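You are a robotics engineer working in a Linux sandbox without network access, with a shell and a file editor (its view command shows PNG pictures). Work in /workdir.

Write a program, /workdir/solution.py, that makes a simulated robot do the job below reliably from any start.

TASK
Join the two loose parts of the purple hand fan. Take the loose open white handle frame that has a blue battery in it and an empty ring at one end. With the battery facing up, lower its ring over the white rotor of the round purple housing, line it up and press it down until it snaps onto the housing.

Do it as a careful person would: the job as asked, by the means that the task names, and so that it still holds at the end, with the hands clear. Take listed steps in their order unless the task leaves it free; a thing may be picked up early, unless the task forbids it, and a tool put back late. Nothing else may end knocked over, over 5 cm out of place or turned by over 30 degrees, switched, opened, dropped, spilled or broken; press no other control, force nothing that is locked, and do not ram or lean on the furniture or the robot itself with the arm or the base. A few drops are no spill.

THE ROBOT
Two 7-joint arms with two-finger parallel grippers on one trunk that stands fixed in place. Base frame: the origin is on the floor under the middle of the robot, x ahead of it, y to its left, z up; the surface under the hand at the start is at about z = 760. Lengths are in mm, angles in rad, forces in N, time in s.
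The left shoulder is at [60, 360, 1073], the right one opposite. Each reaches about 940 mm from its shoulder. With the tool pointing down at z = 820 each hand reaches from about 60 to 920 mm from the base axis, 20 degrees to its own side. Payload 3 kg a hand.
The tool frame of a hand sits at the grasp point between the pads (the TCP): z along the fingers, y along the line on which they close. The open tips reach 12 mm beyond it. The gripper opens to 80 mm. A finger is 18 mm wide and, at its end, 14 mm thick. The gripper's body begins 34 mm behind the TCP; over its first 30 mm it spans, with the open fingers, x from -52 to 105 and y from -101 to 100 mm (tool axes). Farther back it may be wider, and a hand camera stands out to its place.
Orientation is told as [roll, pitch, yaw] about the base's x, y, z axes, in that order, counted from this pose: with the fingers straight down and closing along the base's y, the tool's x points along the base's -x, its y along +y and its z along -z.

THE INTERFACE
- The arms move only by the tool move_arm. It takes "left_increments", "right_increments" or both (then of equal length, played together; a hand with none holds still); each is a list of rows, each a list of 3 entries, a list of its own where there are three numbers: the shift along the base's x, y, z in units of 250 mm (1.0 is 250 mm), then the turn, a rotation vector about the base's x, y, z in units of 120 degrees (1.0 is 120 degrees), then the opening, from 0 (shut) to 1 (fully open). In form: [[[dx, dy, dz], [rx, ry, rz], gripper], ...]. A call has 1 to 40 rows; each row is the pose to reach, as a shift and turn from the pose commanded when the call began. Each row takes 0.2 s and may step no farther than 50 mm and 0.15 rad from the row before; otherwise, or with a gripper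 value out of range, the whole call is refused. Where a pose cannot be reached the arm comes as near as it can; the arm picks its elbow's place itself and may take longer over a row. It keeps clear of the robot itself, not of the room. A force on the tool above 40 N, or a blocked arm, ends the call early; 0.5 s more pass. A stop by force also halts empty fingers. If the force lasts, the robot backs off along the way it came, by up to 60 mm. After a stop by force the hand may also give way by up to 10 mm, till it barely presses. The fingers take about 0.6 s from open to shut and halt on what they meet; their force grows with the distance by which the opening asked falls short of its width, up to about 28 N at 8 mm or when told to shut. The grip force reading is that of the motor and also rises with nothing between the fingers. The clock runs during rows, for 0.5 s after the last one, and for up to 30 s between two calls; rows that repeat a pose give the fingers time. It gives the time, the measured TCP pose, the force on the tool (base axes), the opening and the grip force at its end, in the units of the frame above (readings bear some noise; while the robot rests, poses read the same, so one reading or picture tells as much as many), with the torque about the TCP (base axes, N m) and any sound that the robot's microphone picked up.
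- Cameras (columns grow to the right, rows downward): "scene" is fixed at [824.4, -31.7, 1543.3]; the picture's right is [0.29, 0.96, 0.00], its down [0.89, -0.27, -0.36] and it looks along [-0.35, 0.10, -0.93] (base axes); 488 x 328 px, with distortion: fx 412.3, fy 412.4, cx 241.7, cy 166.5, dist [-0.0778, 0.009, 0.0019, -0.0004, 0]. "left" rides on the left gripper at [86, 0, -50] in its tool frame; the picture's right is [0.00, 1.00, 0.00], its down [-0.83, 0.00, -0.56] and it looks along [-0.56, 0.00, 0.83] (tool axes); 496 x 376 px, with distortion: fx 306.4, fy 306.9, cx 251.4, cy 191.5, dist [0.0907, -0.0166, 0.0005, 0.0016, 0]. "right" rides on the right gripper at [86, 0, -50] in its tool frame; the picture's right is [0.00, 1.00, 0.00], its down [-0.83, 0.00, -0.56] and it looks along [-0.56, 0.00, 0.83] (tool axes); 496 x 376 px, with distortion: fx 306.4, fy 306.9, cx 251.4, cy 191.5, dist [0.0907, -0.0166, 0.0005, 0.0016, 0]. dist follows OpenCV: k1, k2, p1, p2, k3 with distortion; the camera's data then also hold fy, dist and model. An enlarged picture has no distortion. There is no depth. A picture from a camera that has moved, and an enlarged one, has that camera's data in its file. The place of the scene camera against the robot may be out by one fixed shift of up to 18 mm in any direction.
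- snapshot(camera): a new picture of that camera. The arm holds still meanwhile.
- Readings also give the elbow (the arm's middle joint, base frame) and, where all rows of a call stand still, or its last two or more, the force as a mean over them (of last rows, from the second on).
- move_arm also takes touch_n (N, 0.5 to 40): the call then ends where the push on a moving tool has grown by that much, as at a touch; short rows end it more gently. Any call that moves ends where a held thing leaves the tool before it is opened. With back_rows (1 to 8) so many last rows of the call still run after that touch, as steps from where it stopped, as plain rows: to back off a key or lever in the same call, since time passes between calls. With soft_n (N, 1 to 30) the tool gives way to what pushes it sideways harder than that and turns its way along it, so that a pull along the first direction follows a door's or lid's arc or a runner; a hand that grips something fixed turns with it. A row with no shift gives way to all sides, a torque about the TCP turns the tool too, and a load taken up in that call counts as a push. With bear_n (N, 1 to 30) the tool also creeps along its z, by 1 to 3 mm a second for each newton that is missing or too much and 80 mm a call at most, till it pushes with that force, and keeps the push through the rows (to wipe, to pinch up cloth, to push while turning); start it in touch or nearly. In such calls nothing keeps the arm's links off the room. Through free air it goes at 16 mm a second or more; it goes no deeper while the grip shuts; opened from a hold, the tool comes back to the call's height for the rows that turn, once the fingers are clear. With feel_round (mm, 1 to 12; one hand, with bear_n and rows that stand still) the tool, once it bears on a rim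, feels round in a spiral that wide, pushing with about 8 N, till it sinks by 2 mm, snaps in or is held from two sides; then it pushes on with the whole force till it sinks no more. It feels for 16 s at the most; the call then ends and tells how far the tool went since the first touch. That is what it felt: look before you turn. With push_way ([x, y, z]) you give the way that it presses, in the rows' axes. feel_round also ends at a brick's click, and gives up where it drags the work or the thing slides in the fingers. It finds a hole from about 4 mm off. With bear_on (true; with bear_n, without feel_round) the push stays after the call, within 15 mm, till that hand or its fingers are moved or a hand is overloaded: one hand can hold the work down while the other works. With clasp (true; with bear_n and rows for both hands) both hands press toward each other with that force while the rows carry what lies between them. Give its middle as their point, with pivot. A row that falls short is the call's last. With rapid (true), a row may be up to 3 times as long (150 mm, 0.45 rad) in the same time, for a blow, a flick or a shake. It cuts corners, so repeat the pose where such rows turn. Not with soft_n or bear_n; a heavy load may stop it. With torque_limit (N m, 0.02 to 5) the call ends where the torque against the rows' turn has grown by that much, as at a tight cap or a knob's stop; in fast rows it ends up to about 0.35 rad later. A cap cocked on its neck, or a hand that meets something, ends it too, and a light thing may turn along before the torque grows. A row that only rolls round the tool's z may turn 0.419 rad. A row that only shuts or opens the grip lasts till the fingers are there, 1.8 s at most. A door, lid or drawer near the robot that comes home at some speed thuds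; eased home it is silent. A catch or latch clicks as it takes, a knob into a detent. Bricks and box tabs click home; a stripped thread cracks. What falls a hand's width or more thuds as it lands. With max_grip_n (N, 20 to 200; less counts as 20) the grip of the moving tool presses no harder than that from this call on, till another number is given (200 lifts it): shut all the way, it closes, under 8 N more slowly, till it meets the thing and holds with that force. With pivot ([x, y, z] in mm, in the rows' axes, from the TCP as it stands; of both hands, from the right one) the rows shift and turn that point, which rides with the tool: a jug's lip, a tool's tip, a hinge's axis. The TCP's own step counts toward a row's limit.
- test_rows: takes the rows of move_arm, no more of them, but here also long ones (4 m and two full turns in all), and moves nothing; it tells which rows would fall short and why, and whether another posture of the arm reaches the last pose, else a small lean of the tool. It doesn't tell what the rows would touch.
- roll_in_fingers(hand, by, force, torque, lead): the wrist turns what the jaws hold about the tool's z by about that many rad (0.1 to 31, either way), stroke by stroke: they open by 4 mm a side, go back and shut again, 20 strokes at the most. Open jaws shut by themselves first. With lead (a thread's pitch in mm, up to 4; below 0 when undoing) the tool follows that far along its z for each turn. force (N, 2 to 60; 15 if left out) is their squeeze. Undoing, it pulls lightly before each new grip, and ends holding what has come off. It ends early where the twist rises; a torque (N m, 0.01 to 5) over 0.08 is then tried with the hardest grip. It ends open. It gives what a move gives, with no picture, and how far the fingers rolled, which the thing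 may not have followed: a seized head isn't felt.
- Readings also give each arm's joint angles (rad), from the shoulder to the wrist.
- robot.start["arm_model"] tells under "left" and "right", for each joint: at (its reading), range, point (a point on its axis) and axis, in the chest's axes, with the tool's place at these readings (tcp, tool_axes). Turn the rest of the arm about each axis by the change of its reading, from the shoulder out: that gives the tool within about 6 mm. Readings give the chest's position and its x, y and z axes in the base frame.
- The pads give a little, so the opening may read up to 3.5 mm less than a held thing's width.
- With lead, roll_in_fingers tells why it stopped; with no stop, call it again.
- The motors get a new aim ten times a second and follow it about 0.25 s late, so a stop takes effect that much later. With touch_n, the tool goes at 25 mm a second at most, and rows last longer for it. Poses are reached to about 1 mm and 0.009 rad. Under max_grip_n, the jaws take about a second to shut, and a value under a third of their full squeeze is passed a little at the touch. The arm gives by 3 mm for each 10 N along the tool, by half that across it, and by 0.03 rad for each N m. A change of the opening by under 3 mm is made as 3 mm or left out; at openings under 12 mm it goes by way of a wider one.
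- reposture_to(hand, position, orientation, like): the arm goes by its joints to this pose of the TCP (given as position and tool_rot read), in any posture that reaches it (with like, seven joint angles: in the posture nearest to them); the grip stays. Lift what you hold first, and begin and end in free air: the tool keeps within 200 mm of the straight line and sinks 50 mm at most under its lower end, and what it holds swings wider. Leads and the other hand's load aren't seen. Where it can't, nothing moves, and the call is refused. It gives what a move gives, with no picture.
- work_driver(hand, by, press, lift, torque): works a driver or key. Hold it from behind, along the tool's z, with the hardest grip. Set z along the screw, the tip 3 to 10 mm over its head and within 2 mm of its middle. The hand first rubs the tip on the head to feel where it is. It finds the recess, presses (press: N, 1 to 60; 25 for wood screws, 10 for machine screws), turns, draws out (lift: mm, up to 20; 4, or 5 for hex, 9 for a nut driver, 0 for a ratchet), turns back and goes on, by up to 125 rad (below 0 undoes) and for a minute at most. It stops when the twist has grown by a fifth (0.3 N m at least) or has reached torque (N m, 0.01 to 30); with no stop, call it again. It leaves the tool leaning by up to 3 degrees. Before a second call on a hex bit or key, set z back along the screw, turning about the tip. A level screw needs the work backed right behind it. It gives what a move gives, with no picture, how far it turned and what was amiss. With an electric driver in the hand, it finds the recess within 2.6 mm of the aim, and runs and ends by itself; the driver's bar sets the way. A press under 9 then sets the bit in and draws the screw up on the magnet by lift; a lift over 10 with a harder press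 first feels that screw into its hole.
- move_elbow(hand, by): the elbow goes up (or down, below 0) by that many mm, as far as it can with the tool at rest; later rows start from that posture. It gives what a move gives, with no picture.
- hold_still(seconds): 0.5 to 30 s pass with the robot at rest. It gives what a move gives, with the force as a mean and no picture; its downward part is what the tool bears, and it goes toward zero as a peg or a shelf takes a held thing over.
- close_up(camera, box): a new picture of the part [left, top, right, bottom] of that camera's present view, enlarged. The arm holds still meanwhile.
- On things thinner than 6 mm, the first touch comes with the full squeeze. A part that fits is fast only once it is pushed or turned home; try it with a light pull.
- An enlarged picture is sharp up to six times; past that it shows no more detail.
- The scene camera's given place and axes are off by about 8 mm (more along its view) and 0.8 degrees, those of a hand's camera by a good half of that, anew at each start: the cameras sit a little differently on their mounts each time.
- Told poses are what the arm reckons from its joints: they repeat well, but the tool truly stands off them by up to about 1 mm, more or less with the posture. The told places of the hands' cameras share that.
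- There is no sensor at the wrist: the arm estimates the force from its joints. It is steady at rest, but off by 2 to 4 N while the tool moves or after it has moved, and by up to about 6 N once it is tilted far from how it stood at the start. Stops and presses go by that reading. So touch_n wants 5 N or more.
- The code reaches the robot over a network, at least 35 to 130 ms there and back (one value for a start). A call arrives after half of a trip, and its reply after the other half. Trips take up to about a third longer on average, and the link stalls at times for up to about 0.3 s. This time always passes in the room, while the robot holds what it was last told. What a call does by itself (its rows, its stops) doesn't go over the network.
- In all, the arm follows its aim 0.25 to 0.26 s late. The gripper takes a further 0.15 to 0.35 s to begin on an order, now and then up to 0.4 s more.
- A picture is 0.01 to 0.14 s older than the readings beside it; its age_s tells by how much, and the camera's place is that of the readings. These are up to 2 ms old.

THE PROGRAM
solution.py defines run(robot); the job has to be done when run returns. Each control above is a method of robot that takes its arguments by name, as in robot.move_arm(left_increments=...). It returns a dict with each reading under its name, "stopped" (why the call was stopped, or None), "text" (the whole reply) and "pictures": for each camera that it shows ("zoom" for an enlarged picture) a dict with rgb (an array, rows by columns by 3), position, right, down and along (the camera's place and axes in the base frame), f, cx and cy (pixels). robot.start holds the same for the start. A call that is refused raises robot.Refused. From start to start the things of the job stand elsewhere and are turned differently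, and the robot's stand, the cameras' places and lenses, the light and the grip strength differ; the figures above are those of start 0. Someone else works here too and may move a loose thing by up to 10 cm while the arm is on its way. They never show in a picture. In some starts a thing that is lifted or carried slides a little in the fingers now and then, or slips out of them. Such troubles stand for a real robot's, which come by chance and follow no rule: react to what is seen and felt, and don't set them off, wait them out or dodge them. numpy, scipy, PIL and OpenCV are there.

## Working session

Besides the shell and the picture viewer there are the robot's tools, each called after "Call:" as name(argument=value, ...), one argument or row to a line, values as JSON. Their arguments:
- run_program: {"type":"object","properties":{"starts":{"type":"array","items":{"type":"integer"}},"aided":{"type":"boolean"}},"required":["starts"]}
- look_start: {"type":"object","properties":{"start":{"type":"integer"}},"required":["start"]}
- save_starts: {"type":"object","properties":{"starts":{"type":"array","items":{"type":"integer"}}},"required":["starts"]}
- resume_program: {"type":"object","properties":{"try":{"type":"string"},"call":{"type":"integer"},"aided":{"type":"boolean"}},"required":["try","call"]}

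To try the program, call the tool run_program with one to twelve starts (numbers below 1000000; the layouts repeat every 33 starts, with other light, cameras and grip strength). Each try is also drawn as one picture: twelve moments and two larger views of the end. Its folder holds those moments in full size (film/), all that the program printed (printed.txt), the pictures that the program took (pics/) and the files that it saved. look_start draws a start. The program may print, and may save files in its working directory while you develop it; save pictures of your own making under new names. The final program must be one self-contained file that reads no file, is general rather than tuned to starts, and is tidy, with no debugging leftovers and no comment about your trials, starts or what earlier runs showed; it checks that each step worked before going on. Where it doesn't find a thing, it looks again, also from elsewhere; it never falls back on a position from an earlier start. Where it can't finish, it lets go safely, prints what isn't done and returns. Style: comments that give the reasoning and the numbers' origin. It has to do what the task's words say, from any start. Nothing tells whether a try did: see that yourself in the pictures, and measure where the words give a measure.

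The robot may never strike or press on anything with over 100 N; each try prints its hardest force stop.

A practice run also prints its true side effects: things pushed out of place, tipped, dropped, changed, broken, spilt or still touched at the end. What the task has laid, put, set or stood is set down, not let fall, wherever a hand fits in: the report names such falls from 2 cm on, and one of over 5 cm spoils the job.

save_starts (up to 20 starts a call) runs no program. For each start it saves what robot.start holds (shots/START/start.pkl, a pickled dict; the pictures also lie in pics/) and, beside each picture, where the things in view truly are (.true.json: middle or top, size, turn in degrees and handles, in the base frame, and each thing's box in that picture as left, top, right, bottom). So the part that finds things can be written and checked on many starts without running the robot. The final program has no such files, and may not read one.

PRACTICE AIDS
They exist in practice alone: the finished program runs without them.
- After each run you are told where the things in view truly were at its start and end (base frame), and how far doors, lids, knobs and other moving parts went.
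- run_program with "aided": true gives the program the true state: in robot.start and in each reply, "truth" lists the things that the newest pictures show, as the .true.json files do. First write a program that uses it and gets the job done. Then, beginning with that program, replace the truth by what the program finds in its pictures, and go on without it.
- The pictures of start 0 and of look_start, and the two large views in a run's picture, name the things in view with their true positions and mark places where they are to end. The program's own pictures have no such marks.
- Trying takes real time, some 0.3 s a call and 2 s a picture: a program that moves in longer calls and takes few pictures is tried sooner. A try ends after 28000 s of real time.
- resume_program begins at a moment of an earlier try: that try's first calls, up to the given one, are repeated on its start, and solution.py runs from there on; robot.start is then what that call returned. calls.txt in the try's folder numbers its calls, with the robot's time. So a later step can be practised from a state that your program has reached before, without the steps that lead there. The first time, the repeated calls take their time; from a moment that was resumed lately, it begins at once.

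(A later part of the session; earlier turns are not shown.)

View /workdir/dev/m.png

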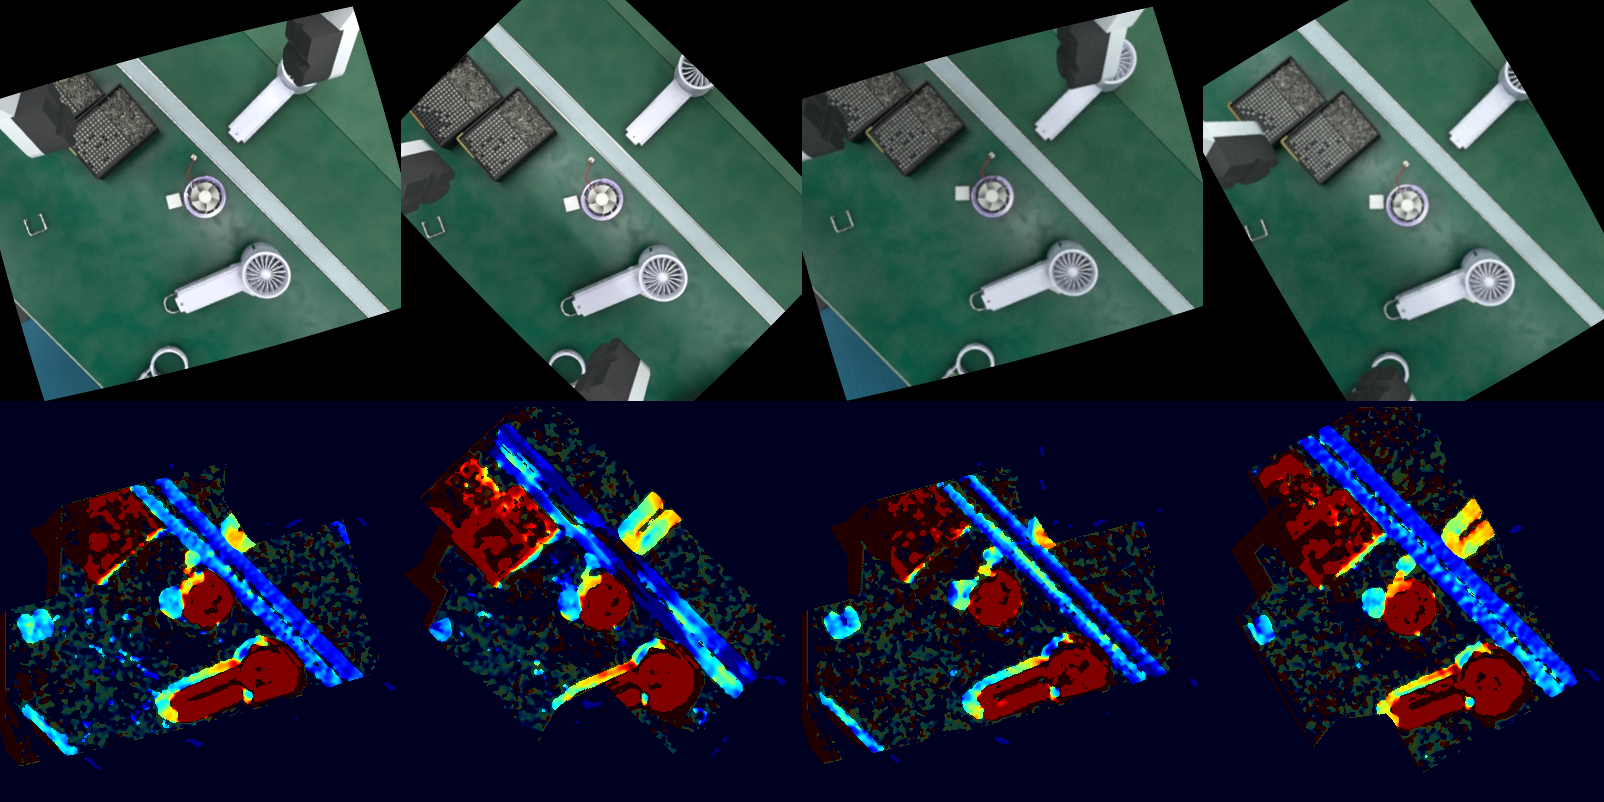

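```bash
cd /workdir; ls; ls dev dev/src; cat dev/build.sh; cat dev/ed.py; wc -l dev/src/*
```

```text
__pycache__
dev
pics
runs
shots
solution.py
start0
dev:
base.py
build.sh
crops.py
ed.py
exp.json
lg.sh
lg2.sh
lib.py
m.png
m2.png
maps.py
maps_p.py
mont.py
off005.npy
ov.py
scene0.png
scene1.png
scene2.png
scene3.png
src
src_ctx4
src_ctx6
src_ctx7a
src_ctx8a
summ.py
t1.py
t_bar.py
t_bat.py
t_coarse.py
t_crash.py
t_crop.py
t_dbg.py
t_dbg2.py
t_feat.py
t_fits.py
t_guess.py
t_held.py
t_hfit.py
t_map.py
t_moved.py
t_plans.py
t_plans_all.py
t_rail.py
t_refit.py
t_rest.py
t_ring.py
t_rot.py
t_routes.py
t_sc.py
t_side.py
t_slips.py
t_slips2.py
t_why.py
t_why2.py
t_yaw.py
tri.py
x_debug.py
x_exp.py
x_grip.py
x_kin.py
x_seat.py

dev/src:
p1_view.py
p2_coarse.py
p3_fit.py
p4_arm.py
p5_map.py
p6_plan.py
p7_job.py
#!/bin/bash
# usage: build.sh [extra files]  -> solution.py
cd /workdir; python - "$@" <<'P'
import glob,sys
parts=sorted(glob.glob('dev/src/p[0-9]_*.py'))+sys.argv[1:]
open('solution.py','w').write('\n\n'.join(open(f).read().rstrip('\n')+'\n' for f in parts))
P
python -m py_compile solution.py && wc -l solution.py
def sub(f,a,b,n=1):
    s=open(f).read(); assert s.count(a)>=1,(f,a); assert n!=1 or s.count(a)==1,(f,a,s.count(a)); open(f,'w').write(s.replace(a,b))
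def cut(f,a,b,new=''):
    s=open(f).read(); i=s.index(a); j=s.index(b,i); open(f,'w').write(s[:i]+new+s[j:])
V,C,F,A,M,P,J=['/workdir/dev/src/'+n for n in 'p1_view.py p2_coarse.py p3_fit.py p4_arm.py p5_map.py p6_plan.py p7_job.py'.split()]
X,D='/workdir/dev/x_exp.py','/workdir/dev/x_debug.py'
  165 dev/src/p1_view.py
  111 dev/src/p2_coarse.py
  251 dev/src/p3_fit.py
  193 dev/src/p4_arm.py
  128 dev/src/p5_map.py
  250 dev/src/p6_plan.py
  571 dev/src/p7_job.py
 1669 total
```

```bash
cd /workdir; cat dev/src/p7_job.py
```

```text
# ----------------------------------------------------------------------------------- the job

Survey = namedtuple("Survey", "middle views")
RING_MIDDLE = np.array([0, 0, RING_FOOT])
ATTEMPTS = 10


def rubbing(stance, width):
    """A level spiral out from the stance, and back."""
    return [stance._replace(p=stance.p + width * k * way(13 * k)) for k in np.linspace(0.35, 1, 14)] + [stance]


class Job:
    def __init__(self, robot):
        self.robot = robot
        self.arms = [Arm(robot, "left"), Arm(robot, "right")]
        self.mounts = Mounts()
        self.surveys, self.map, self.plan = [], None, None
        self.housing = self.frame = None      # where they were last seen
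        self.taken_from = None                # where the frame last lay well
        self.home = None                      # the housing before this program moved it
        self.doubt = 0                        # how far the housing may be from there
        self.hold = None                      # how the frame is or was last held
        self.in_hand = None                   # while it is held: its pose in that tool's axes
        self.tips = [0.]                      # and by how much it may have tipped from that pose
        self.ring_is_on = False               # whether the ring has come down onto the housing
        self.astray = False                   # whether the frame may have fallen and lie anyhow
        self.parked = set()

    @property
    def table(self):
        return self.mounts.table

    @property
    def snapped(self):
        return any(arm.heard_snap for arm in self.arms)

    def carried(self):
        return chain(self.hold.arm.tool, self.in_hand)

    def load(self):
        """The undersides of the hand and the held frame, in the tool's axes."""
        frame = place(self.in_hand, FOOTPRINT)
        return np.concatenate([hand_points(2 * WALL_OUT)] + [frame @ turn("y", tip) for tip in self.tips])

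    def planner(self):
        return Planner(self.arms, self.map, self.housing, self.frame)

    # ---- moving

    def park(self, arm):
        if arm not in self.parked:
            angle = RAD(20) * np.sign(arm.shoulder[1])
            rest = Stance(arm.shoulder * [1, 1, 0] + 550 * way(angle) + (self.table + 270) * UP, angle, 0.)
            if arm.move(*arm.route(arm.unwound(rest), self.table + 200), opening=80.) or arm.is_twisted():
                arm.reposture(rest)
            self.parked.add(arm)

    def go(self, arm, stance, opening=80., sequel=None):
        """Take an empty hand to the stance, over everything on the table."""
        self.park(self.arms[arm is self.arms[0]])
        self.parked.discard(arm)
        arm.travel(arm.unwound(stance, sequel), self.table + TALLEST + 40, opening=opening)

    def step(self, arm, *stances, **options):
        stop = arm.move(*stances, **options)
        if stop:
            raise Trouble(f"the {arm.side} arm was stopped: {stop}")

    def set_fingers(self, arm, opening):
        arm.play([arm.aim] * 5, opening)

    # ---- looking

    def picture(self, arm):
        view = View(self.robot.snapshot(camera=arm.side)["pictures"][arm.side], arm.side)
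        self.mounts.correct(view).hide_fingers(arm.tool, arm.read("finger_gap"))
        return view

    def close_up(self, arm, point, size):
        """An enlarged picture that reaches about size mm to each side of the point."""
        whole = View(self.robot.start["pictures"][arm.side], arm.side)
        whole.told = chain(arm.tool, Pose(CAMERA_AT, CAMERA_AXES))
        limits = np.array(whole.clear.shape[::-1])
        half = np.minimum(size * pixels_per_mm(self.mounts.correct(whole), point) / limits[1], 0.5) * limits
        middle = np.clip(whole.project(point), half, limits - half)
        box = [int(v) for v in np.r_[middle - half, middle + half]]
        view = View(self.robot.close_up(camera=arm.side, box=box)["pictures"]["zoom"], arm.side)
        self.mounts.correct(view).hide_fingers(arm.tool, arm.read("finger_gap"))
        return view

    def look_through_ring(self):
        """Measure how the frame sits in the fingers; returns the view with the frame masked."""
        arm = self.hold.arm
        view = self.picture(arm)
        fit = fit_held_frame(view, self.carried())
        if fit is None:
            self.tips = RAD([-45, -20, 0, 20, 45])      # tipped any farther, it meets the gripper
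            raise Trouble("the ring is not where the hand should hold it")
        self.in_hand = chain(inverse(arm.tool), fit.pose)
        view.hide_frame(fit.pose)
        return view

    def viewpoint(self, arms, point, distance, pitches, other_yaw=None):
        """The easiest (arm, stance) that looks at the point; if it can, well apart from other_yaw."""
        options = []
        for arm in arms:
            for angle in RAD(np.arange(0, 360, 15)):
                for k, pitch in enumerate(pitches):
                    stance = arm.unwound(looking_at(point, distance, angle, pitch))
                    cost = 3 * k + 0.3 * abs(stance.yaw - arm.aim.yaw) + np.linalg.norm(point - arm.shoulder) / 100
                    if other_yaw is not None:
                        cost += 15 * max(RAD(75) - abs(wrap(angle - other_yaw)), 0)
                    options.append((cost + 2 * arm.strain(stance), arm, stance))
        cost, arm, stance = min(options, key=lambda option: option[0])
        if not np.isfinite(cost):
            raise OutOfSight("no hand can look there")
        return arm, stance

    def survey(self, spot, reuse=90):
        """Three pictures from 400 mm above the spot, 60 mm apart, unless some near it are at hand."""
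        spot = np.r_[spot[:2], self.table]
        for survey in self.surveys:
            if np.linalg.norm(survey.middle - spot) < reuse:
                return survey
        arm, stance = self.viewpoint(self.arms, spot, 400, [CAMERA_SLANT, RAD(20)])
        self.go(arm, stance)
        views = [self.picture(arm)]
        for side in (1, -1):
            self.step(arm, stance._replace(p=stance.p - 60 * way(arm.azimuth(stance.p) + side * np.pi / 4)))
            views.append(self.picture(arm))
        self.surveys.append(Survey(spot, views))
        return self.surveys[-1]

    def spots(self, last, guesser, offset):
        """Where to look for a part: where it was, where the scene camera has it, then all over."""
        if last is not None:
            yield place(last, offset)
        for fresh in (False, True):
            if fresh:
                for arm in self.arms:
                    self.park(arm)
            scene = (self.robot.snapshot(camera="scene") if fresh else self.robot.start)["pictures"]["scene"]
            for _, guess in guesser(View(scene), (650, 0), (400, 800), self.table)[:2]:
                yield place(guess, offset)
        for y in (-150, 150, -450, 450):
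            for x in (780, 550):
                yield np.array([x, y, self.table])

    def guesses(self, last, guesser, offset, least):
        """Likely poses of a part, from the hand cameras' surveys of one spot after another."""
        tried = []
        for spot in self.spots(last, guesser, offset):
            try:
                survey = self.survey(spot)
            except OutOfSight:
                continue
            if not any(survey is other for other in tried):
                tried.append(survey)
                view = self.mounts.correct(survey.views[0])
                found = guesser(view, survey.middle, 240, self.table)
                yield from (guess for score, guess in found[:2] if score > least)

    def inspect_housing(self, guess, arms):
        """From straight above, where the notch shows, and then from another side."""
        point = guess.p + RIM_Z * UP
        arm, stance = self.viewpoint(arms, point, 165, [CAMERA_SLANT, RAD(24)])
        self.go(arm, stance)
        first = self.close_up(arm, point, 55)
        fit = fit_housing(first, guess, self.mounts.margin(arm.side) + 2, from_above=True)
        if fit is None:
            return None
        self.go(*self.viewpoint([arm], point, 165, [RAD(10), RAD(22), CAMERA_SLANT], stance.yaw))
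        second = self.close_up(arm, point, 55)
        again = fit_housing(second, fit.pose, self.mounts.margin(arm.side))
        return again and self.mounts.learn([first, second], [fit.pose, again.pose], RIM_Z)

    def find_housing(self):
        last = self.housing
        for guess in self.guesses(last, housing_guesses, [0, 0, 0], 0.1):
            found = self.inspect_housing(guess, self.arms)
            if found:
                off = last and chain(inverse(last), found)
                if last is None or np.linalg.norm(off.p) > 12 or abs(heading(off)) > RAD(12):
                    self.home = found
                self.doubt = 0
                return found
        raise DeadEnd("the purple housing was not found")

    def find_frame(self):
        # In full view the frame scores about 0.5, other round things under 0.2.
        for guess in self.guesses(self.frame, frame_guesses, [50, 0, 0], 0.2):
            return guess
        self.astray = self.frame is not None
        raise DeadEnd("the frame was not found lying with its battery up")

    def draw_map(self):
        surveys = [[self.mounts.correct(view) for view in survey.views] for survey in self.surveys]
        self.map = TableMap(surveys, self.table, self.housing, self.frame)

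    def look_round(self):
        self.surveys = []
        self.housing = self.find_housing()
        self.frame = self.taken_from = self.find_frame()
        # Each part needs the map all round it.
        for point in (self.housing.p, place(self.frame, [50, 0, 0])):
            with suppress(OutOfSight):
                self.survey(point)
        self.draw_map()
        # Whatever the map does not show counts as tall, and the hand needs 150 mm round the housing.
        distances = np.linalg.norm(self.map.unknown - self.housing.p, axis=1)
        if (distances < 150).any():
            with suppress(OutOfSight):
                self.survey(self.map.unknown[distances.argmin()], reuse=0)
            self.draw_map()

    # ---- acting

    def shift_housing(self, shift):
        """Make room for the handle, hardly lifting, so that the cooling plate stays flat."""
        arm = shift.arm
        if not self.mounts.knows(arm.side) and not self.inspect_housing(self.housing, [arm]):
            raise Trouble("the housing has been moved")
        self.go(arm, shift.grip._replace(p=shift.grip.p + 75 * UP + 20 * way(shift.grip.yaw)), WIDE, shift.grip)
        fit = fit_housing(self.picture(arm), self.housing, 4)
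        if fit is None:
            raise Trouble("the housing has been moved")
        slip = (fit.pose.p - self.housing.p) * [1, 1, 0]
        turns = arm.aim.yaw - shift.grip.yaw
        path = [Stance(s.p + slip, s.yaw + turns, s.pitch) for s in shift.path]
        self.step(arm, path[0].raised(36))
        self.step(arm, path[0], stride=6, touch_n=10)
        self.set_fingers(arm, 0.)
        try:
            if abs(arm.read("finger_gap") - 2 * RIM_OUT) > 4:
                raise Trouble("the fingers did not close on the housing")
            self.step(arm, *[s.raised(3) for s in path], path[-1], stride=4, touch_n=15)
        finally:
            self.set_fingers(arm, WIDE)
            self.housing = Pose(np.r_[arm.tool.p[:2], self.table], turn("z", arm.aim.yaw - path[0].yaw) @ self.housing.R)
        self.step(arm, arm.aim.raised(40), stride=10)
        found = self.inspect_housing(self.housing, [arm])
        if found is None:
            raise Trouble("the housing is not where it was put")
        self.housing = found

    def pick_frame(self, hold):
        arm = hold.arm
        views, poses = [], []
        grip = holding(self.frame, hold)
        if not self.mounts.knows(arm.side):
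            self.go(*self.viewpoint([arm], place(self.frame, [40, 0, RING_Z]), 200,
                                    [CAMERA_SLANT, RAD(20), RAD(5)], grip.yaw))
            views.append(self.picture(arm))
        # From here, and leaning a little more, the whole ring is in view.
        above = holding(self.frame, Hold(arm, min(hold.lean + RAD(12), LEANS.max()), GRIP_AT)).raised(75)
        self.go(arm, arm.within_reach(above), sequel=grip)
        views.append(self.picture(arm))
        for view in views:
            fit = fit_frame(view, self.frame, self.mounts.margin(arm.side), 0)
            if fit is None:
                self.astray = True
                raise Trouble("the frame has been moved")
            poses.append(fit.pose)
        self.frame = self.taken_from = self.mounts.learn(views, poses, RING_Z)
        self.take_frame(hold)

    def take_frame(self, hold):
        arm = hold.arm
        grip = arm.facing(holding(self.frame, hold))
        self.step(arm, grip.raised(70), opening=NARROW)
        self.step(arm, grip.raised(25))
        if arm.move(grip, stride=6, touch_n=8) or arm.read("ft_force")[2] > 4:
            if arm.tool.p[2] > grip.p[2] + 3:
                raise Trouble("a finger came down on something")
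            self.step(arm, arm.aim.raised(2.5))       # the jaws must not scrape over the table
        self.set_fingers(arm, 0.)
        if abs(arm.read("finger_gap") - 2 * WALL_OUT) > 2.5:
            self.set_fingers(arm, NARROW)
            self.astray = True
            raise Trouble("the fingers did not close on the frame")
        self.hold, self.in_hand, self.tips = hold, chain(inverse(arm.tool), self.frame), [0.]

    def aim_for(self, goal):
        """The stance that brings the held frame to the goal, making up for the arm's present lag."""
        arm, now = self.hold.arm, self.carried()
        aim = Stance(arm.aim.p, arm.aim.yaw + wrap(heading(goal) - heading(now)),
                     arm.aim.pitch + pitch_of(goal) - pitch_of(now))
        ring = place(self.in_hand, RING_MIDDLE)
        wanted = place(arm.aim.pose, ring) + place(goal, RING_MIDDLE) - place(now, RING_MIDDLE)
        return aim._replace(p=wanted - aim.pose.R @ ring)

    def carry(self, goal):
        """Take the frame to a stance, as low as its way allows, so that a slip does no harm."""
        arm = self.hold.arm
        goal = arm.unwound(goal)
        start, *route = self.planner().route(arm, goal, self.in_hand)
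        route = [start] + [arm.within_reach(s) for s in route]
        points = np.array([place(s.pose, self.load()) for s in route])
        # 7 mm over what the map shows, over things too flat for it to show, and over a lost housing.
        unseen = self.table + (ROTOR_Z if self.doubt else 7)
        lifts = 7 + np.maximum(self.map.obstacles(8, housing=self.housing)(points), unseen - points[..., 2].min(1))
        route = [s.raised(mm) for s, mm in zip(route, ndimage.maximum_filter1d(lifts, 3))]
        self.step(arm, *route, goal, stride=18)

    def let_go(self):
        arm = self.hold.arm
        self.frame, self.in_hand = self.carried(), None
        self.set_fingers(arm, NARROW)
        self.step(arm, arm.aim.raised(35), stride=8)

    def put_frame_down(self, spot):
        """A frame that has tipped in the fingers is levelled again by the table."""
        arm = self.hold.arm
        down = holding(spot, self.hold)
        self.carry(down.raised(self.table + 14 - place(down.pose, self.load())[:, 2].min()))
        arm.move(arm.facing(down).raised(-1), stride=3, touch_n=12)
        self.let_go()
        self.frame = spot

    def ring_to(self, height):
        """The stance that has the ring level at this height over the housing."""
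        arm = self.hold.arm
        stance = self.aim_for(lifted(self.housing, height))
        if not LEANS.min() - RAD(4) < stance.pitch < LEANS.max() + RAD(4) or not arm.reaches(stance):
            raise Trouble("the frame has tipped too far in the fingers")
        return stance

    def see_housing(self, view):
        fit = fit_housing(view, self.housing, 2) or fit_housing(view, self.housing, 7)
        if fit:
            self.housing = standing(fit.pose, self.table)
        return bool(fit)

    def line_up(self):
        """Ring and housing are measured in one picture, so the camera's own errors cancel."""
        arm = self.hold.arm
        if not self.see_housing(self.look_through_ring()):
            # The ring may hide the rim: go to where the rim shows through it.
            ring = place(self.carried(), RING_MIDDLE)
            sight = ring - place(arm.tool, CAMERA_AT)
            wanted = self.housing.p + RIM_Z * UP + sight * (HOVER_Z + RING_Z - RIM_Z) / sight[2]
            self.step(arm, arm.aim._replace(p=arm.aim.p + wanted - ring), stride=15)
            if not self.see_housing(self.look_through_ring()):
                self.doubt = 100
                raise Trouble("the housing has been moved")
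        for _ in range(4):
            off = chain(inverse(self.housing), self.carried())
            if np.hypot(*off.p[:2]) < 1.5 and abs(heading(off)) < RAD(1.5) and abs(pitch_of(off)) < RAD(2):
                return
            self.step(arm, self.ring_to(HOVER_Z), stride=15)
            self.see_housing(self.look_through_ring())
        raise Trouble("the ring does not stay over the housing")

    def lower_ring(self):
        """Down over the rotor, to just above the rim."""
        arm = self.hold.arm
        self.line_up()
        if self.map.obstacles(2)(place(self.ring_to(SEAT_Z).pose, hand_points(NARROW))) > 0:
            raise Trouble("held like this, the frame leaves the hand no room")
        for height in (HOVER_Z - 6, SEAT_Z + 14, SEAT_Z + 9, SEAT_Z + 6):
            self.step(arm, self.ring_to(height), stride=5, touch_n=8)

    def seat_ring(self):
        """The fit is closer than the arm's aim, so the ring is rubbed round till it drops in."""
        arm = self.hold.arm
        self.ring_is_on = True
        for width in (0, 2.2, 3):
            # Aiming 1 mm too low makes the arm push with 5 to 10 N; more would tip the frame.
            if arm.move(self.ring_to(SEAT_Z - 1), stride=1.5, touch_n=18) is None and width:
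                self.step(arm, *rubbing(arm.aim, width))
            self.look_through_ring()
            # Lying on the rim, the ring stands 2.5 to 3 mm higher than in its seat.
            if place(self.carried(), [RING_IN, 0, 0])[2] < self.table + SEAT_Z + 1.7:
                break
        self.let_go()

    def see_frame_on_housing(self, arm):
        """Let go, the frame rests on the sill and with its tail on the table, 7 degrees off level."""
        guess = nudge(lifted(self.housing, SEAT_Z), np.array([0, 0, 0, 0, RAD(7), 0]), np.array([RIM_OUT, 0, 0]))
        point = place(guess, [20, 0, RING_Z])
        stance = looking_at(point, 170, heading(guess), RAD(20))
        if not np.isfinite(arm.strain(stance)):
            _, stance = self.viewpoint([arm], point, 170, [CAMERA_SLANT, RAD(20)])
        up = np.array([SEAT_Z * UP, np.zeros(3)])
        for shift in (3, 7):
            self.go(arm, stance)
            view = self.picture(arm)
            fit = fit_frame(view, guess, shift, RAD(6), past_rotor(view, self.housing, FRAME_EDGES + up) - up)
            if fit:
                self.frame = fit.pose
                self.housing = standing(Pose(place(fit.pose, RING_MIDDLE), fit.pose.R), self.table)
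                return
            _, stance = self.viewpoint([arm], point, 170, [CAMERA_SLANT, RAD(20)], stance.yaw)
        raise Trouble("the frame is not seen on the housing")

    def press_ring(self):
        """Press on the ring itself with both fingertips; pushed by its handle, it only tips."""
        self.ring_is_on, self.astray = False, True      # unless it snaps in, it has to be set anew
        arm = self.plan.press.arm
        self.see_frame_on_housing(arm)
        stance = pressing(self.housing, self.plan.press)
        self.go(arm, stance.raised(25), NARROW, stance)
        stance = arm.facing(stance)
        self.step(arm, stance.raised(9), stride=8, touch_n=10)
        arm.move(stance.raised(-25), stride=1.5, touch_n=24)      # the catches take at about 18 N
        self.step(arm, stance.raised(30), stride=8)
        if not self.snapped:
            raise Trouble("the ring did not snap in")
        self.see_frame_on_housing(arm)

    def housing_comes_along(self):
        """Lift the frame by 8 mm: the rotor keeps its place in the picture only if it rises too."""
        arm = self.hold.arm
        before = self.picture(arm)
        self.step(arm, arm.aim.raised(8), stride=2)
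        after = self.picture(arm)
        rotor = level_grid(self.housing.p, 14, 0.5, self.table + ROTOR_Z - 5)
        lift = after.camera.p - before.camera.p
        (was, stayed, rose), known = zip(before.lay_flat(rotor), after.lay_flat(rotor), after.lay_flat(rotor + lift))
        known = np.all(known, 0)
        return np.abs(rose - was)[known].sum() < np.abs(stayed - was)[known].sum()

    def lay_frame_flat(self, hold, floor_side):
        """Take a frame that leans on something, or stands on its side, to a bare spot."""
        arm = hold.arm
        grip = holding(self.frame, hold)
        self.go(arm, grip.raised(55), 62., grip)
        arm.move(arm.facing(grip), stride=5, touch_n=8)
        self.set_fingers(arm, 0.)
        self.hold, self.in_hand, self.tips = hold, chain(inverse(arm.tool), self.frame), RAD([-12, 0, 12])
        gap, down = arm.read("finger_gap"), arm.aim
        if not BATTERY_Z - 6 < gap < 2 * WALL_OUT + 8:
            self.let_go()
            raise Trouble("the fingers did not close on the fallen frame")
        if np.linalg.norm(self.frame.p - self.housing.p) < 12:
            if self.housing_comes_along():        # then the ring sticks in it and needs only the press
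                self.step(arm, down, stride=2)
                self.ring_is_on = True
                return self.let_go()
            self.step(arm, down.raised(ROTOR_Z), stride=4)
        spot, _ = self.planner().resting_place(self.frame, RIM_OUT + 25, [(0, hold)])
        spot = spot or self.taken_from
        if gap > BATTERY_Z + 5:
            return self.put_frame_down(spot)
        # On its side it is pushed over by its upper wall, and falls 22 mm toward its floor.
        across = floor_side * spot.R[:, 1]
        self.put_frame_down(Pose(spot.p - 22 * across, spot.R))
        beside = arm.aim.raised(-11)
        self.step(arm, beside, beside._replace(p=beside.p + 46 * across), stride=4, touch_n=10)
        self.frame = spot

    def lies_flat(self, view):
        """Whether the frame lies flat where its battery was seen, its ring at either end."""
        for pose in (self.frame, nudge(self.frame, np.array([0, 0, 0, 0, 0, np.pi]), BATTERY_MIDDLE * way(0))):
            fit = fit_frame(view, pose, self.mounts.margin(view.side), RAD(9))
            if fit:
                self.frame = standing(fit.pose, self.table)
                return fit.pose.R[2, 2] > np.cos(RAD(4)) and fit.pose.p[2] < self.table + SEAT_Z / 2
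        return False

    def recover_frame(self):
        """See how a fallen frame lies, until it lies flat or with its ring in the housing."""
        for _ in range(4):
            survey = self.survey(place(self.frame, [BATTERY_MIDDLE, 0, 0]), reuse=0)
            sightings = (frame_by_battery(view, self.frame, 200, self.table) for view in survey.views)
            self.frame, _ = next(filter(None, sightings), (self.frame, 0))
            hold = self.planner().rescue_hold()
            if hold is None:
                break
            arm = hold.arm
            self.go(*self.viewpoint([arm], place(self.frame, [BATTERY_MIDDLE, 0, BATTERY_Z]), 230, [CAMERA_SLANT]))
            view = self.picture(arm)
            sighting = frame_by_battery(view, self.frame, 70, self.table)
            if sighting is None:
                break
            self.frame, floor_side = sighting
            if self.lies_flat(view):
                break
            self.lay_frame_flat(hold, floor_side)
            if self.ring_is_on:
                break
        self.astray = False

    def pass_frame_on(self, planner):
        """Lay the frame where a hand that can set it on the housing can take it."""
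        spot, hold = planner.resting_place(self.frame, RIM_OUT + 15, planner.picking_holds()[:6],
                                           planner.seating_holds(self.housing)[:6])
        if spot is None:
            raise DeadEnd("the frame cannot be brought into reach of the hand that has to set it")
        self.pick_frame(hold)
        self.put_frame_down(spot)

    def make_ready(self):
        """Bring both parts to where one hand can join them."""
        for _ in range(5):
            planner = self.planner()
            plan = self.plan = planner.plan(self.home)
            if plan is None:
                raise DeadEnd("there is no room or reach to set the frame on the housing")
            if plan.shift:
                self.shift_housing(plan.shift)
            elif not plan.direct:
                self.pass_frame_on(planner)
            else:
                return
        raise Trouble("the parts do not come to lie as planned")

    def attempt(self):
        if self.astray and not self.ring_is_on:
            self.recover_frame()
        if not self.ring_is_on:
            self.look_round()
            self.make_ready()
            self.pick_frame(self.plan.hold)
            self.carry(self.ring_to(HOVER_Z))
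            self.lower_ring()
            self.seat_ring()
        self.press_ring()

    def lay_frame_aside(self):
        arm = self.hold.arm
        if arm.read("finger_gap") < BATTERY_Z - 6:
            self.frame, self.in_hand, self.astray = self.carried(), None, True
        elif self.ring_is_on:
            self.let_go()
        else:
            spot, _ = self.planner().resting_place(self.carried(), RIM_OUT + 15 + self.doubt, [(0, self.hold)])
            self.put_frame_down(spot or self.taken_from)

    def clear_hands(self):
        """Lay down a frame that is still held, and lift both hands off the table's things."""
        for _ in range(3):
            try:
                if self.in_hand:
                    self.lay_frame_aside()
            except Trouble as reason:
                print(f"While laying the frame down: {reason}.")
        if self.in_hand:
            arm = self.hold.arm
            arm.move(arm.aim.raised(self.table - arm.aim.p[2]), stride=3, touch_n=8)
            self.frame, self.in_hand, self.astray = self.carried(), None, True
            self.set_fingers(arm, NARROW)
        for arm in self.arms:
            if arm.aim.p[2] < self.table + TALLEST + 30:
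                arm.move(arm.aim.raised(self.table + TALLEST + 40 - arm.aim.p[2]), stride=15)
            if arm.is_twisted():
                self.park(arm)


def run(robot):
    job = Job(robot)
    troubles = []

    def try_to(step, *arguments):
        try:
            step(*arguments)
        except (Trouble, robot.Refused) as trouble:
            print(f"Trouble: {trouble}.")
            troubles.append(trouble)

    for _ in range(ATTEMPTS):
        try_to(job.attempt)
        try_to(job.clear_hands)
        # A dead end may come from a poor look; only the third one is believed.
        if job.snapped or sum(isinstance(trouble, DeadEnd) for trouble in troubles) == 3:
            break
    for arm in job.arms:
        try_to(job.park, arm)
    print("The frame is snapped onto the housing." if job.snapped else
          "Not done: the frame is not snapped onto the housing.")
```

```bash
cd /workdir; cat dev/src/p1_view.py dev/src/p2_coarse.py
```

```text
"""Join a hand fan's handle frame to its motor housing.

The program looks, plans and acts in a loop, so that it starts afresh from what it sees
whenever a part has been moved or has slipped. Lengths are mm, angles rad, forces N.
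"""
from collections import namedtuple
from contextlib import suppress

import cv2
import numpy as np
from scipy import ndimage
from scipy.spatial.transform import Rotation

RAD = np.radians
UP = np.array([0., 0., 1.])
TABLE_Z = 760.0                   # as told; the pictures refine it

# Housing, measured from enlarged pictures. Its x axis points out through the notch in its
# wall, in which the frame's handle comes to lie.
RIM_IN, RIM_OUT, RIM_Z = 27.2, 29.5, 26.0
NOTCH_HALF, SILL_Z = RAD(40), 13.0    # half the notch's width, and the wall's height in it
ROTOR_R, ROTOR_Z = 20.5, 45.0
PLATE_WAY = RAD(-59)              # a cooling plate hangs on short leads on this side
LEAD_MIDDLE = (45, -10, 0)        # and the motor's plug on a longer one here

# Frame, measured likewise. Its origin is under the ring's middle, x runs along the handle.
RING_IN, RING_STEP, RING_OUT = 23.2, 26.0, 27.1
RING_FOOT, LEDGE_Z, RING_Z = 8.3, 14.0, 16.6
WALL_IN, WALL_OUT, WALL_Z = 15.2, 16.7, 13.0
TAIL, BALANCE_AT = 130.5, 78.0
BATTERY_FROM, BATTERY_MIDDLE, BATTERY_TO, BATTERY_Z = 53.5, 86.0, 118.5, 21.0

Pose = namedtuple("Pose", "p R")  # a place and its axes (the columns of R)


class Trouble(Exception):
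    """A step did not go as planned: look again and plan anew."""


class OutOfSight(Trouble):
    """No hand can bring its camera over a place."""


class DeadEnd(Trouble):
    """What was seen leaves no way to finish the job."""


def turn(axis, angle):
    return Rotation.from_rotvec(np.eye(3)["xyz".index(axis)] * angle).as_matrix()


def way(angle):
    return np.array([np.cos(angle), np.sin(angle), 0.])


def wrap(angle):
    return (angle + np.pi) % (2 * np.pi) - np.pi


def heading(pose):
    return np.arctan2(pose.R[1, 0], pose.R[0, 0])


def pitch_of(pose):
    return np.arcsin(-pose.R[2, 0])


def place(pose, points):
    return pose.p + np.asarray(points, float) @ pose.R.T


def chain(a, b):
    return Pose(place(a, b.p), a.R @ b.R)


def inverse(a):
    return Pose(-a.p @ a.R, a.R.T)


def circle(r, z, angles=np.linspace(0, 2 * np.pi, 48, endpoint=False)):
    return np.stack([r * np.cos(angles), r * np.sin(angles), np.full(len(angles), z)], -1)


def block(xs, ys, zs):
    return np.array([[x, y, z] for x in xs for y in ys for z in zs], float)


def ramp(value, low, high):
    return np.clip((value - low) / (high - low), 0, 1)


# ------------------------------------------------------------------------------- pictures

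class View:
    """A picture and its camera, whose axes are the picture's right, down and along."""

    def __init__(self, picture, side=None):
        self.side = side
        self.rgb = picture["rgb"].astype(np.float32)
        self.focal = np.array([picture["f"], picture.get("fy", picture["f"])])
        self.middle = np.array([picture["cx"], picture["cy"]])
        self.dist = picture.get("dist", np.zeros(5))
        axes = [picture[name] for name in ("right", "down", "along")]
        self.told = self.camera = Pose(np.array(picture["position"], float), np.array(axes, float).T)
        self.clear = np.ones(self.rgb.shape[:2], np.float32)

    def project(self, points):
        q = (np.asarray(points) - self.camera.p) @ self.camera.R
        # Points behind the camera are pushed far off the picture.
        xy = np.clip(q[..., :2] / np.maximum(q[..., 2:], 1e-3), -1.5, 1.5)
        x, y = xy[..., 0], xy[..., 1]
        k1, k2, p1, p2, k3 = self.dist
        r2 = x * x + y * y
        gain = 1 + r2 * (k1 + r2 * (k2 + r2 * k3))
        bent = np.stack([x * gain + 2 * p1 * x * y + p2 * (r2 + 2 * x * x),
                         y * gain + 2 * p2 * x * y + p1 * (r2 + 2 * y * y)], -1)
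        return self.middle + self.focal * bent

    @staticmethod
    def sample(image, pixels):
        return cv2.remap(image, pixels.astype(np.float32), None, cv2.INTER_LINEAR)

    def depth(self, points):
        return (points - self.camera.p) @ self.camera.R[:, 2]

    def sees(self, points):
        """The camera shows nothing that is nearer than about 20 mm."""
        return (self.sample(self.clear, self.project(points)[None])[0] > 0.99) & (self.depth(points) > 21)

    def lay_flat(self, grid, image=None):
        """The picture's colours at a grid of points, and where they are known."""
        pixels = self.project(grid)
        return (self.sample(self.rgb if image is None else image, pixels),
                self.sample(self.clear, pixels) > 0.99)

    def outline(self, points):
        """Mask of what a convex body with these corners covers."""
        mask = np.zeros(self.clear.shape, np.uint8)
        cv2.fillConvexPoly(mask, cv2.convexHull(np.round(self.project(points)).astype(np.int32)), 1)
        return mask > 0

    def hide_fingers(self, tool, gap):
        for side in (1, -1):
            finger = block([-14, 12], side * (gap / 2 + np.array([-2, 34])), [-34, 15])
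            self.clear[self.outline(place(tool, finger))] = 0

    def hide_frame(self, frame):
        def disc(r, heights):
            return self.outline(place(frame, np.concatenate([circle(r, z) for z in heights])))
        hole = disc(RING_IN - 0.5, [RING_FOOT]) & disc(RING_IN - 0.5, [RING_Z])
        self.clear[disc(RING_OUT + 0.6, [RING_FOOT, RING_Z]) & ~hole] = 0
        self.clear[self.outline(place(frame, block([20, TAIL], [-18, 18], [0, WALL_Z])))] = 0


def level_grid(middle, half, cell, z):
    """Points of a level rectangle; rows go along y, columns along x."""
    half = np.broadcast_to(half, 2)
    x, y = np.meshgrid(*(m + np.arange(-h, h + cell / 2, cell) for m, h in zip(middle, half)))
    return np.stack([x, y, np.full_like(x, z)], -1)


def tints(rgb):
    """Log ratios red/green and blue/green: light and shade leave them alone."""
    logs = np.log(rgb + 8)
    return logs[..., 0] - logs[..., 1], logs[..., 2] - logs[..., 1]
# ------------------------------------------------------------- rough search, seen from above

SEARCH_CELL = 2.0


def around(image, radius):
    """For every cell, the image's values at 16 places on a circle round it."""
    shifts = circle(radius / SEARCH_CELL, 0, np.arange(16) * np.pi / 8)
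    return np.array([cv2.warpAffine(image, np.array([[1, 0, -x], [0, 1, -y]]), image.shape[::-1])
                     for x, y, _ in shifts])


def blur(image, mm):
    return cv2.GaussianBlur(image, (0, 0), mm / SEARCH_CELL)


def peaks(score, least):
    """The best cells, each at least 20 mm from a better one."""
    found = []
    score = score.copy()
    while len(found) < 8 and score.max() > least:
        row, column = np.unravel_index(score.argmax(), score.shape)
        found.append((float(score[row, column]), (row, column)))
        cv2.circle(score, (int(column), int(row)), int(20 / SEARCH_CELL), 0, -1)
    return found


def housing_guesses(view, middle, half, table):
    """(score, pose) of white rotors that stand in a darker, purple ring on the green mat."""
    lift = 32                                     # between the rim and the rotor's top
    grid = level_grid(middle, half, SEARCH_CELL, table + lift)
    rgb, known = view.lay_flat(grid)
    rgb *= known[..., None]
    light = rgb.mean(-1)
    red, blue = tints(rgb)
    core, core_red, core_blue = blur(light, 7) + 1, blur(red, 7), blur(blue, 7)
    gap = 1 - np.sort(around(light, 23), 0)[11] / core
    beyond = 1 - np.sort(around(light, 37), 0)[11] / core
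    # Colours are judged against the rotor's, which cancels the camera's cast.
    bluer = around(blue, 25).mean(0) - core_blue
    redder = around(red, 25).mean(0) - core_red
    green = np.minimum(core_red - around(red, 44) - 0.12, core_blue - around(blue, 44) + 0.05)
    mat = np.sort(green, 0)[10]
    score = (np.clip(gap, 0, 1) * ramp(beyond, 0.1, 0.3) * ramp(bluer, 0, 0.12)
             * ramp(redder, -0.25, -0.08) * ramp(mat, -0.06, 0.02) * ramp(core, 70, 140)
             * ramp(-np.hypot(core_red, core_blue), -0.35, -0.2))
    return [(value, Pose(grid[at] - lift * UP, np.eye(3))) for value, at in peaks(score, 0.03)]


def blueness(rgb):
    """About 1.5 on the battery, near 0 on white and purple, below 0 on the mat."""
    red, blue = tints(rgb)
    return np.minimum(blue - red, 3 * blue)


def frame_guesses(view, middle, half, table):
    """(score, pose) of white rings with green inside that have a blue battery beside them."""
    grid = level_grid(middle, half, SEARCH_CELL, table + RING_Z)
    rgb, known = view.lay_flat(grid)
    rgb *= known[..., None]
    light = rgb.mean(-1)
    red, blue = tints(rgb)
    darker = np.maximum(blur(light, 7), around(light, 34))
    contrast = np.clip(1 - darker / (around(light, 25) + 1), -0.1, 0.5).mean(0)
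    score = contrast * ramp(-blur(red + blue, 7), 0.05, 0.2)

    angles = RAD(np.arange(0, 360, 2))
    along = np.arange(BATTERY_FROM + 6, BATTERY_TO - 5, 4)
    strips = [block(along, ys, [0]) for ys in ([-5, 0, 5], [-17, -15], [15, 17])]
    guesses = []
    for value, at in peaks(score, 0.15):
        lines = [grid[at] + np.array([strip @ turn("z", a).T for a in angles]) for strip in strips]
        core, left, right = (blueness(view.lay_flat(points)[0]).mean(1) for points in lines)
        battery = core - np.maximum(np.maximum(left, right), 0)
        k = battery.argmax()
        if battery[k] > 0.25:
            guesses.append((value * ramp(battery[k], 0, 0.8),
                            Pose(grid[at] - RING_Z * UP, turn("z", angles[k]))))
    return sorted(guesses, key=lambda guess: -guess[0])


def frame_by_battery(view, last, half, table):
    """A frame within half of its last pose, found by its blue bar however it leans; or None.

    Gives the pose as if it lay flat and, in case it stands on its side, the side (+1 or -1 along
    y) to which its floor faces. That is where the white wall shows beside the bar.
    """
    middle = place(last, [BATTERY_MIDDLE, 0, 0])
    grid = level_grid(middle, half, 1, table + BATTERY_Z)
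    rgb, known = view.lay_flat(grid)
    blue = blueness(rgb) * known
    bars = []
    # The ground beyond the table is blue as well, but paler.
    for least in (0.5, 0.8, 1.1, 1.4):
        mask = cv2.morphologyEx((blue > least).astype(np.uint8), cv2.MORPH_CLOSE, np.ones((3, 3)))
        mask = cv2.morphologyEx(mask, cv2.MORPH_OPEN, np.ones((3, 3)))
        for outline in cv2.findContours(mask, cv2.RETR_LIST, cv2.CHAIN_APPROX_SIMPLE)[0]:
            centre, (a, b), angle = cv2.minAreaRect(outline)
            if 52 < max(a, b) < 75 and 3 < min(a, b) < 28 and cv2.contourArea(outline) > 0.65 * a * b:
                bars.append((grid[0, 0] + [*centre, 0], min(a, b), RAD(angle + 90 * (b > a))))
        if bars:
            break
    else:
        return None
    centre, width, angle = min(bars, key=lambda bar: np.linalg.norm(bar[0] - middle))
    # A fall turns the frame by less than a quarter turn, which tells ring from tail.
    bar = Pose(centre, turn("z", heading(last) + wrap(2 * (angle - heading(last))) / 2))
    beside = block(np.arange(-30, 31, 3), width / 2 + np.array([3, 5, 7]), [0])
    side = max((1, -1), key=lambda k: view.lay_flat(place(bar, k * beside)[None])[0].min(-1).mean())
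    origin = [-BATTERY_MIDDLE, side * max(BATTERY_Z - width - 2, 0) / 2, -BATTERY_Z]
    return Pose(place(bar, origin), bar.R), side
```

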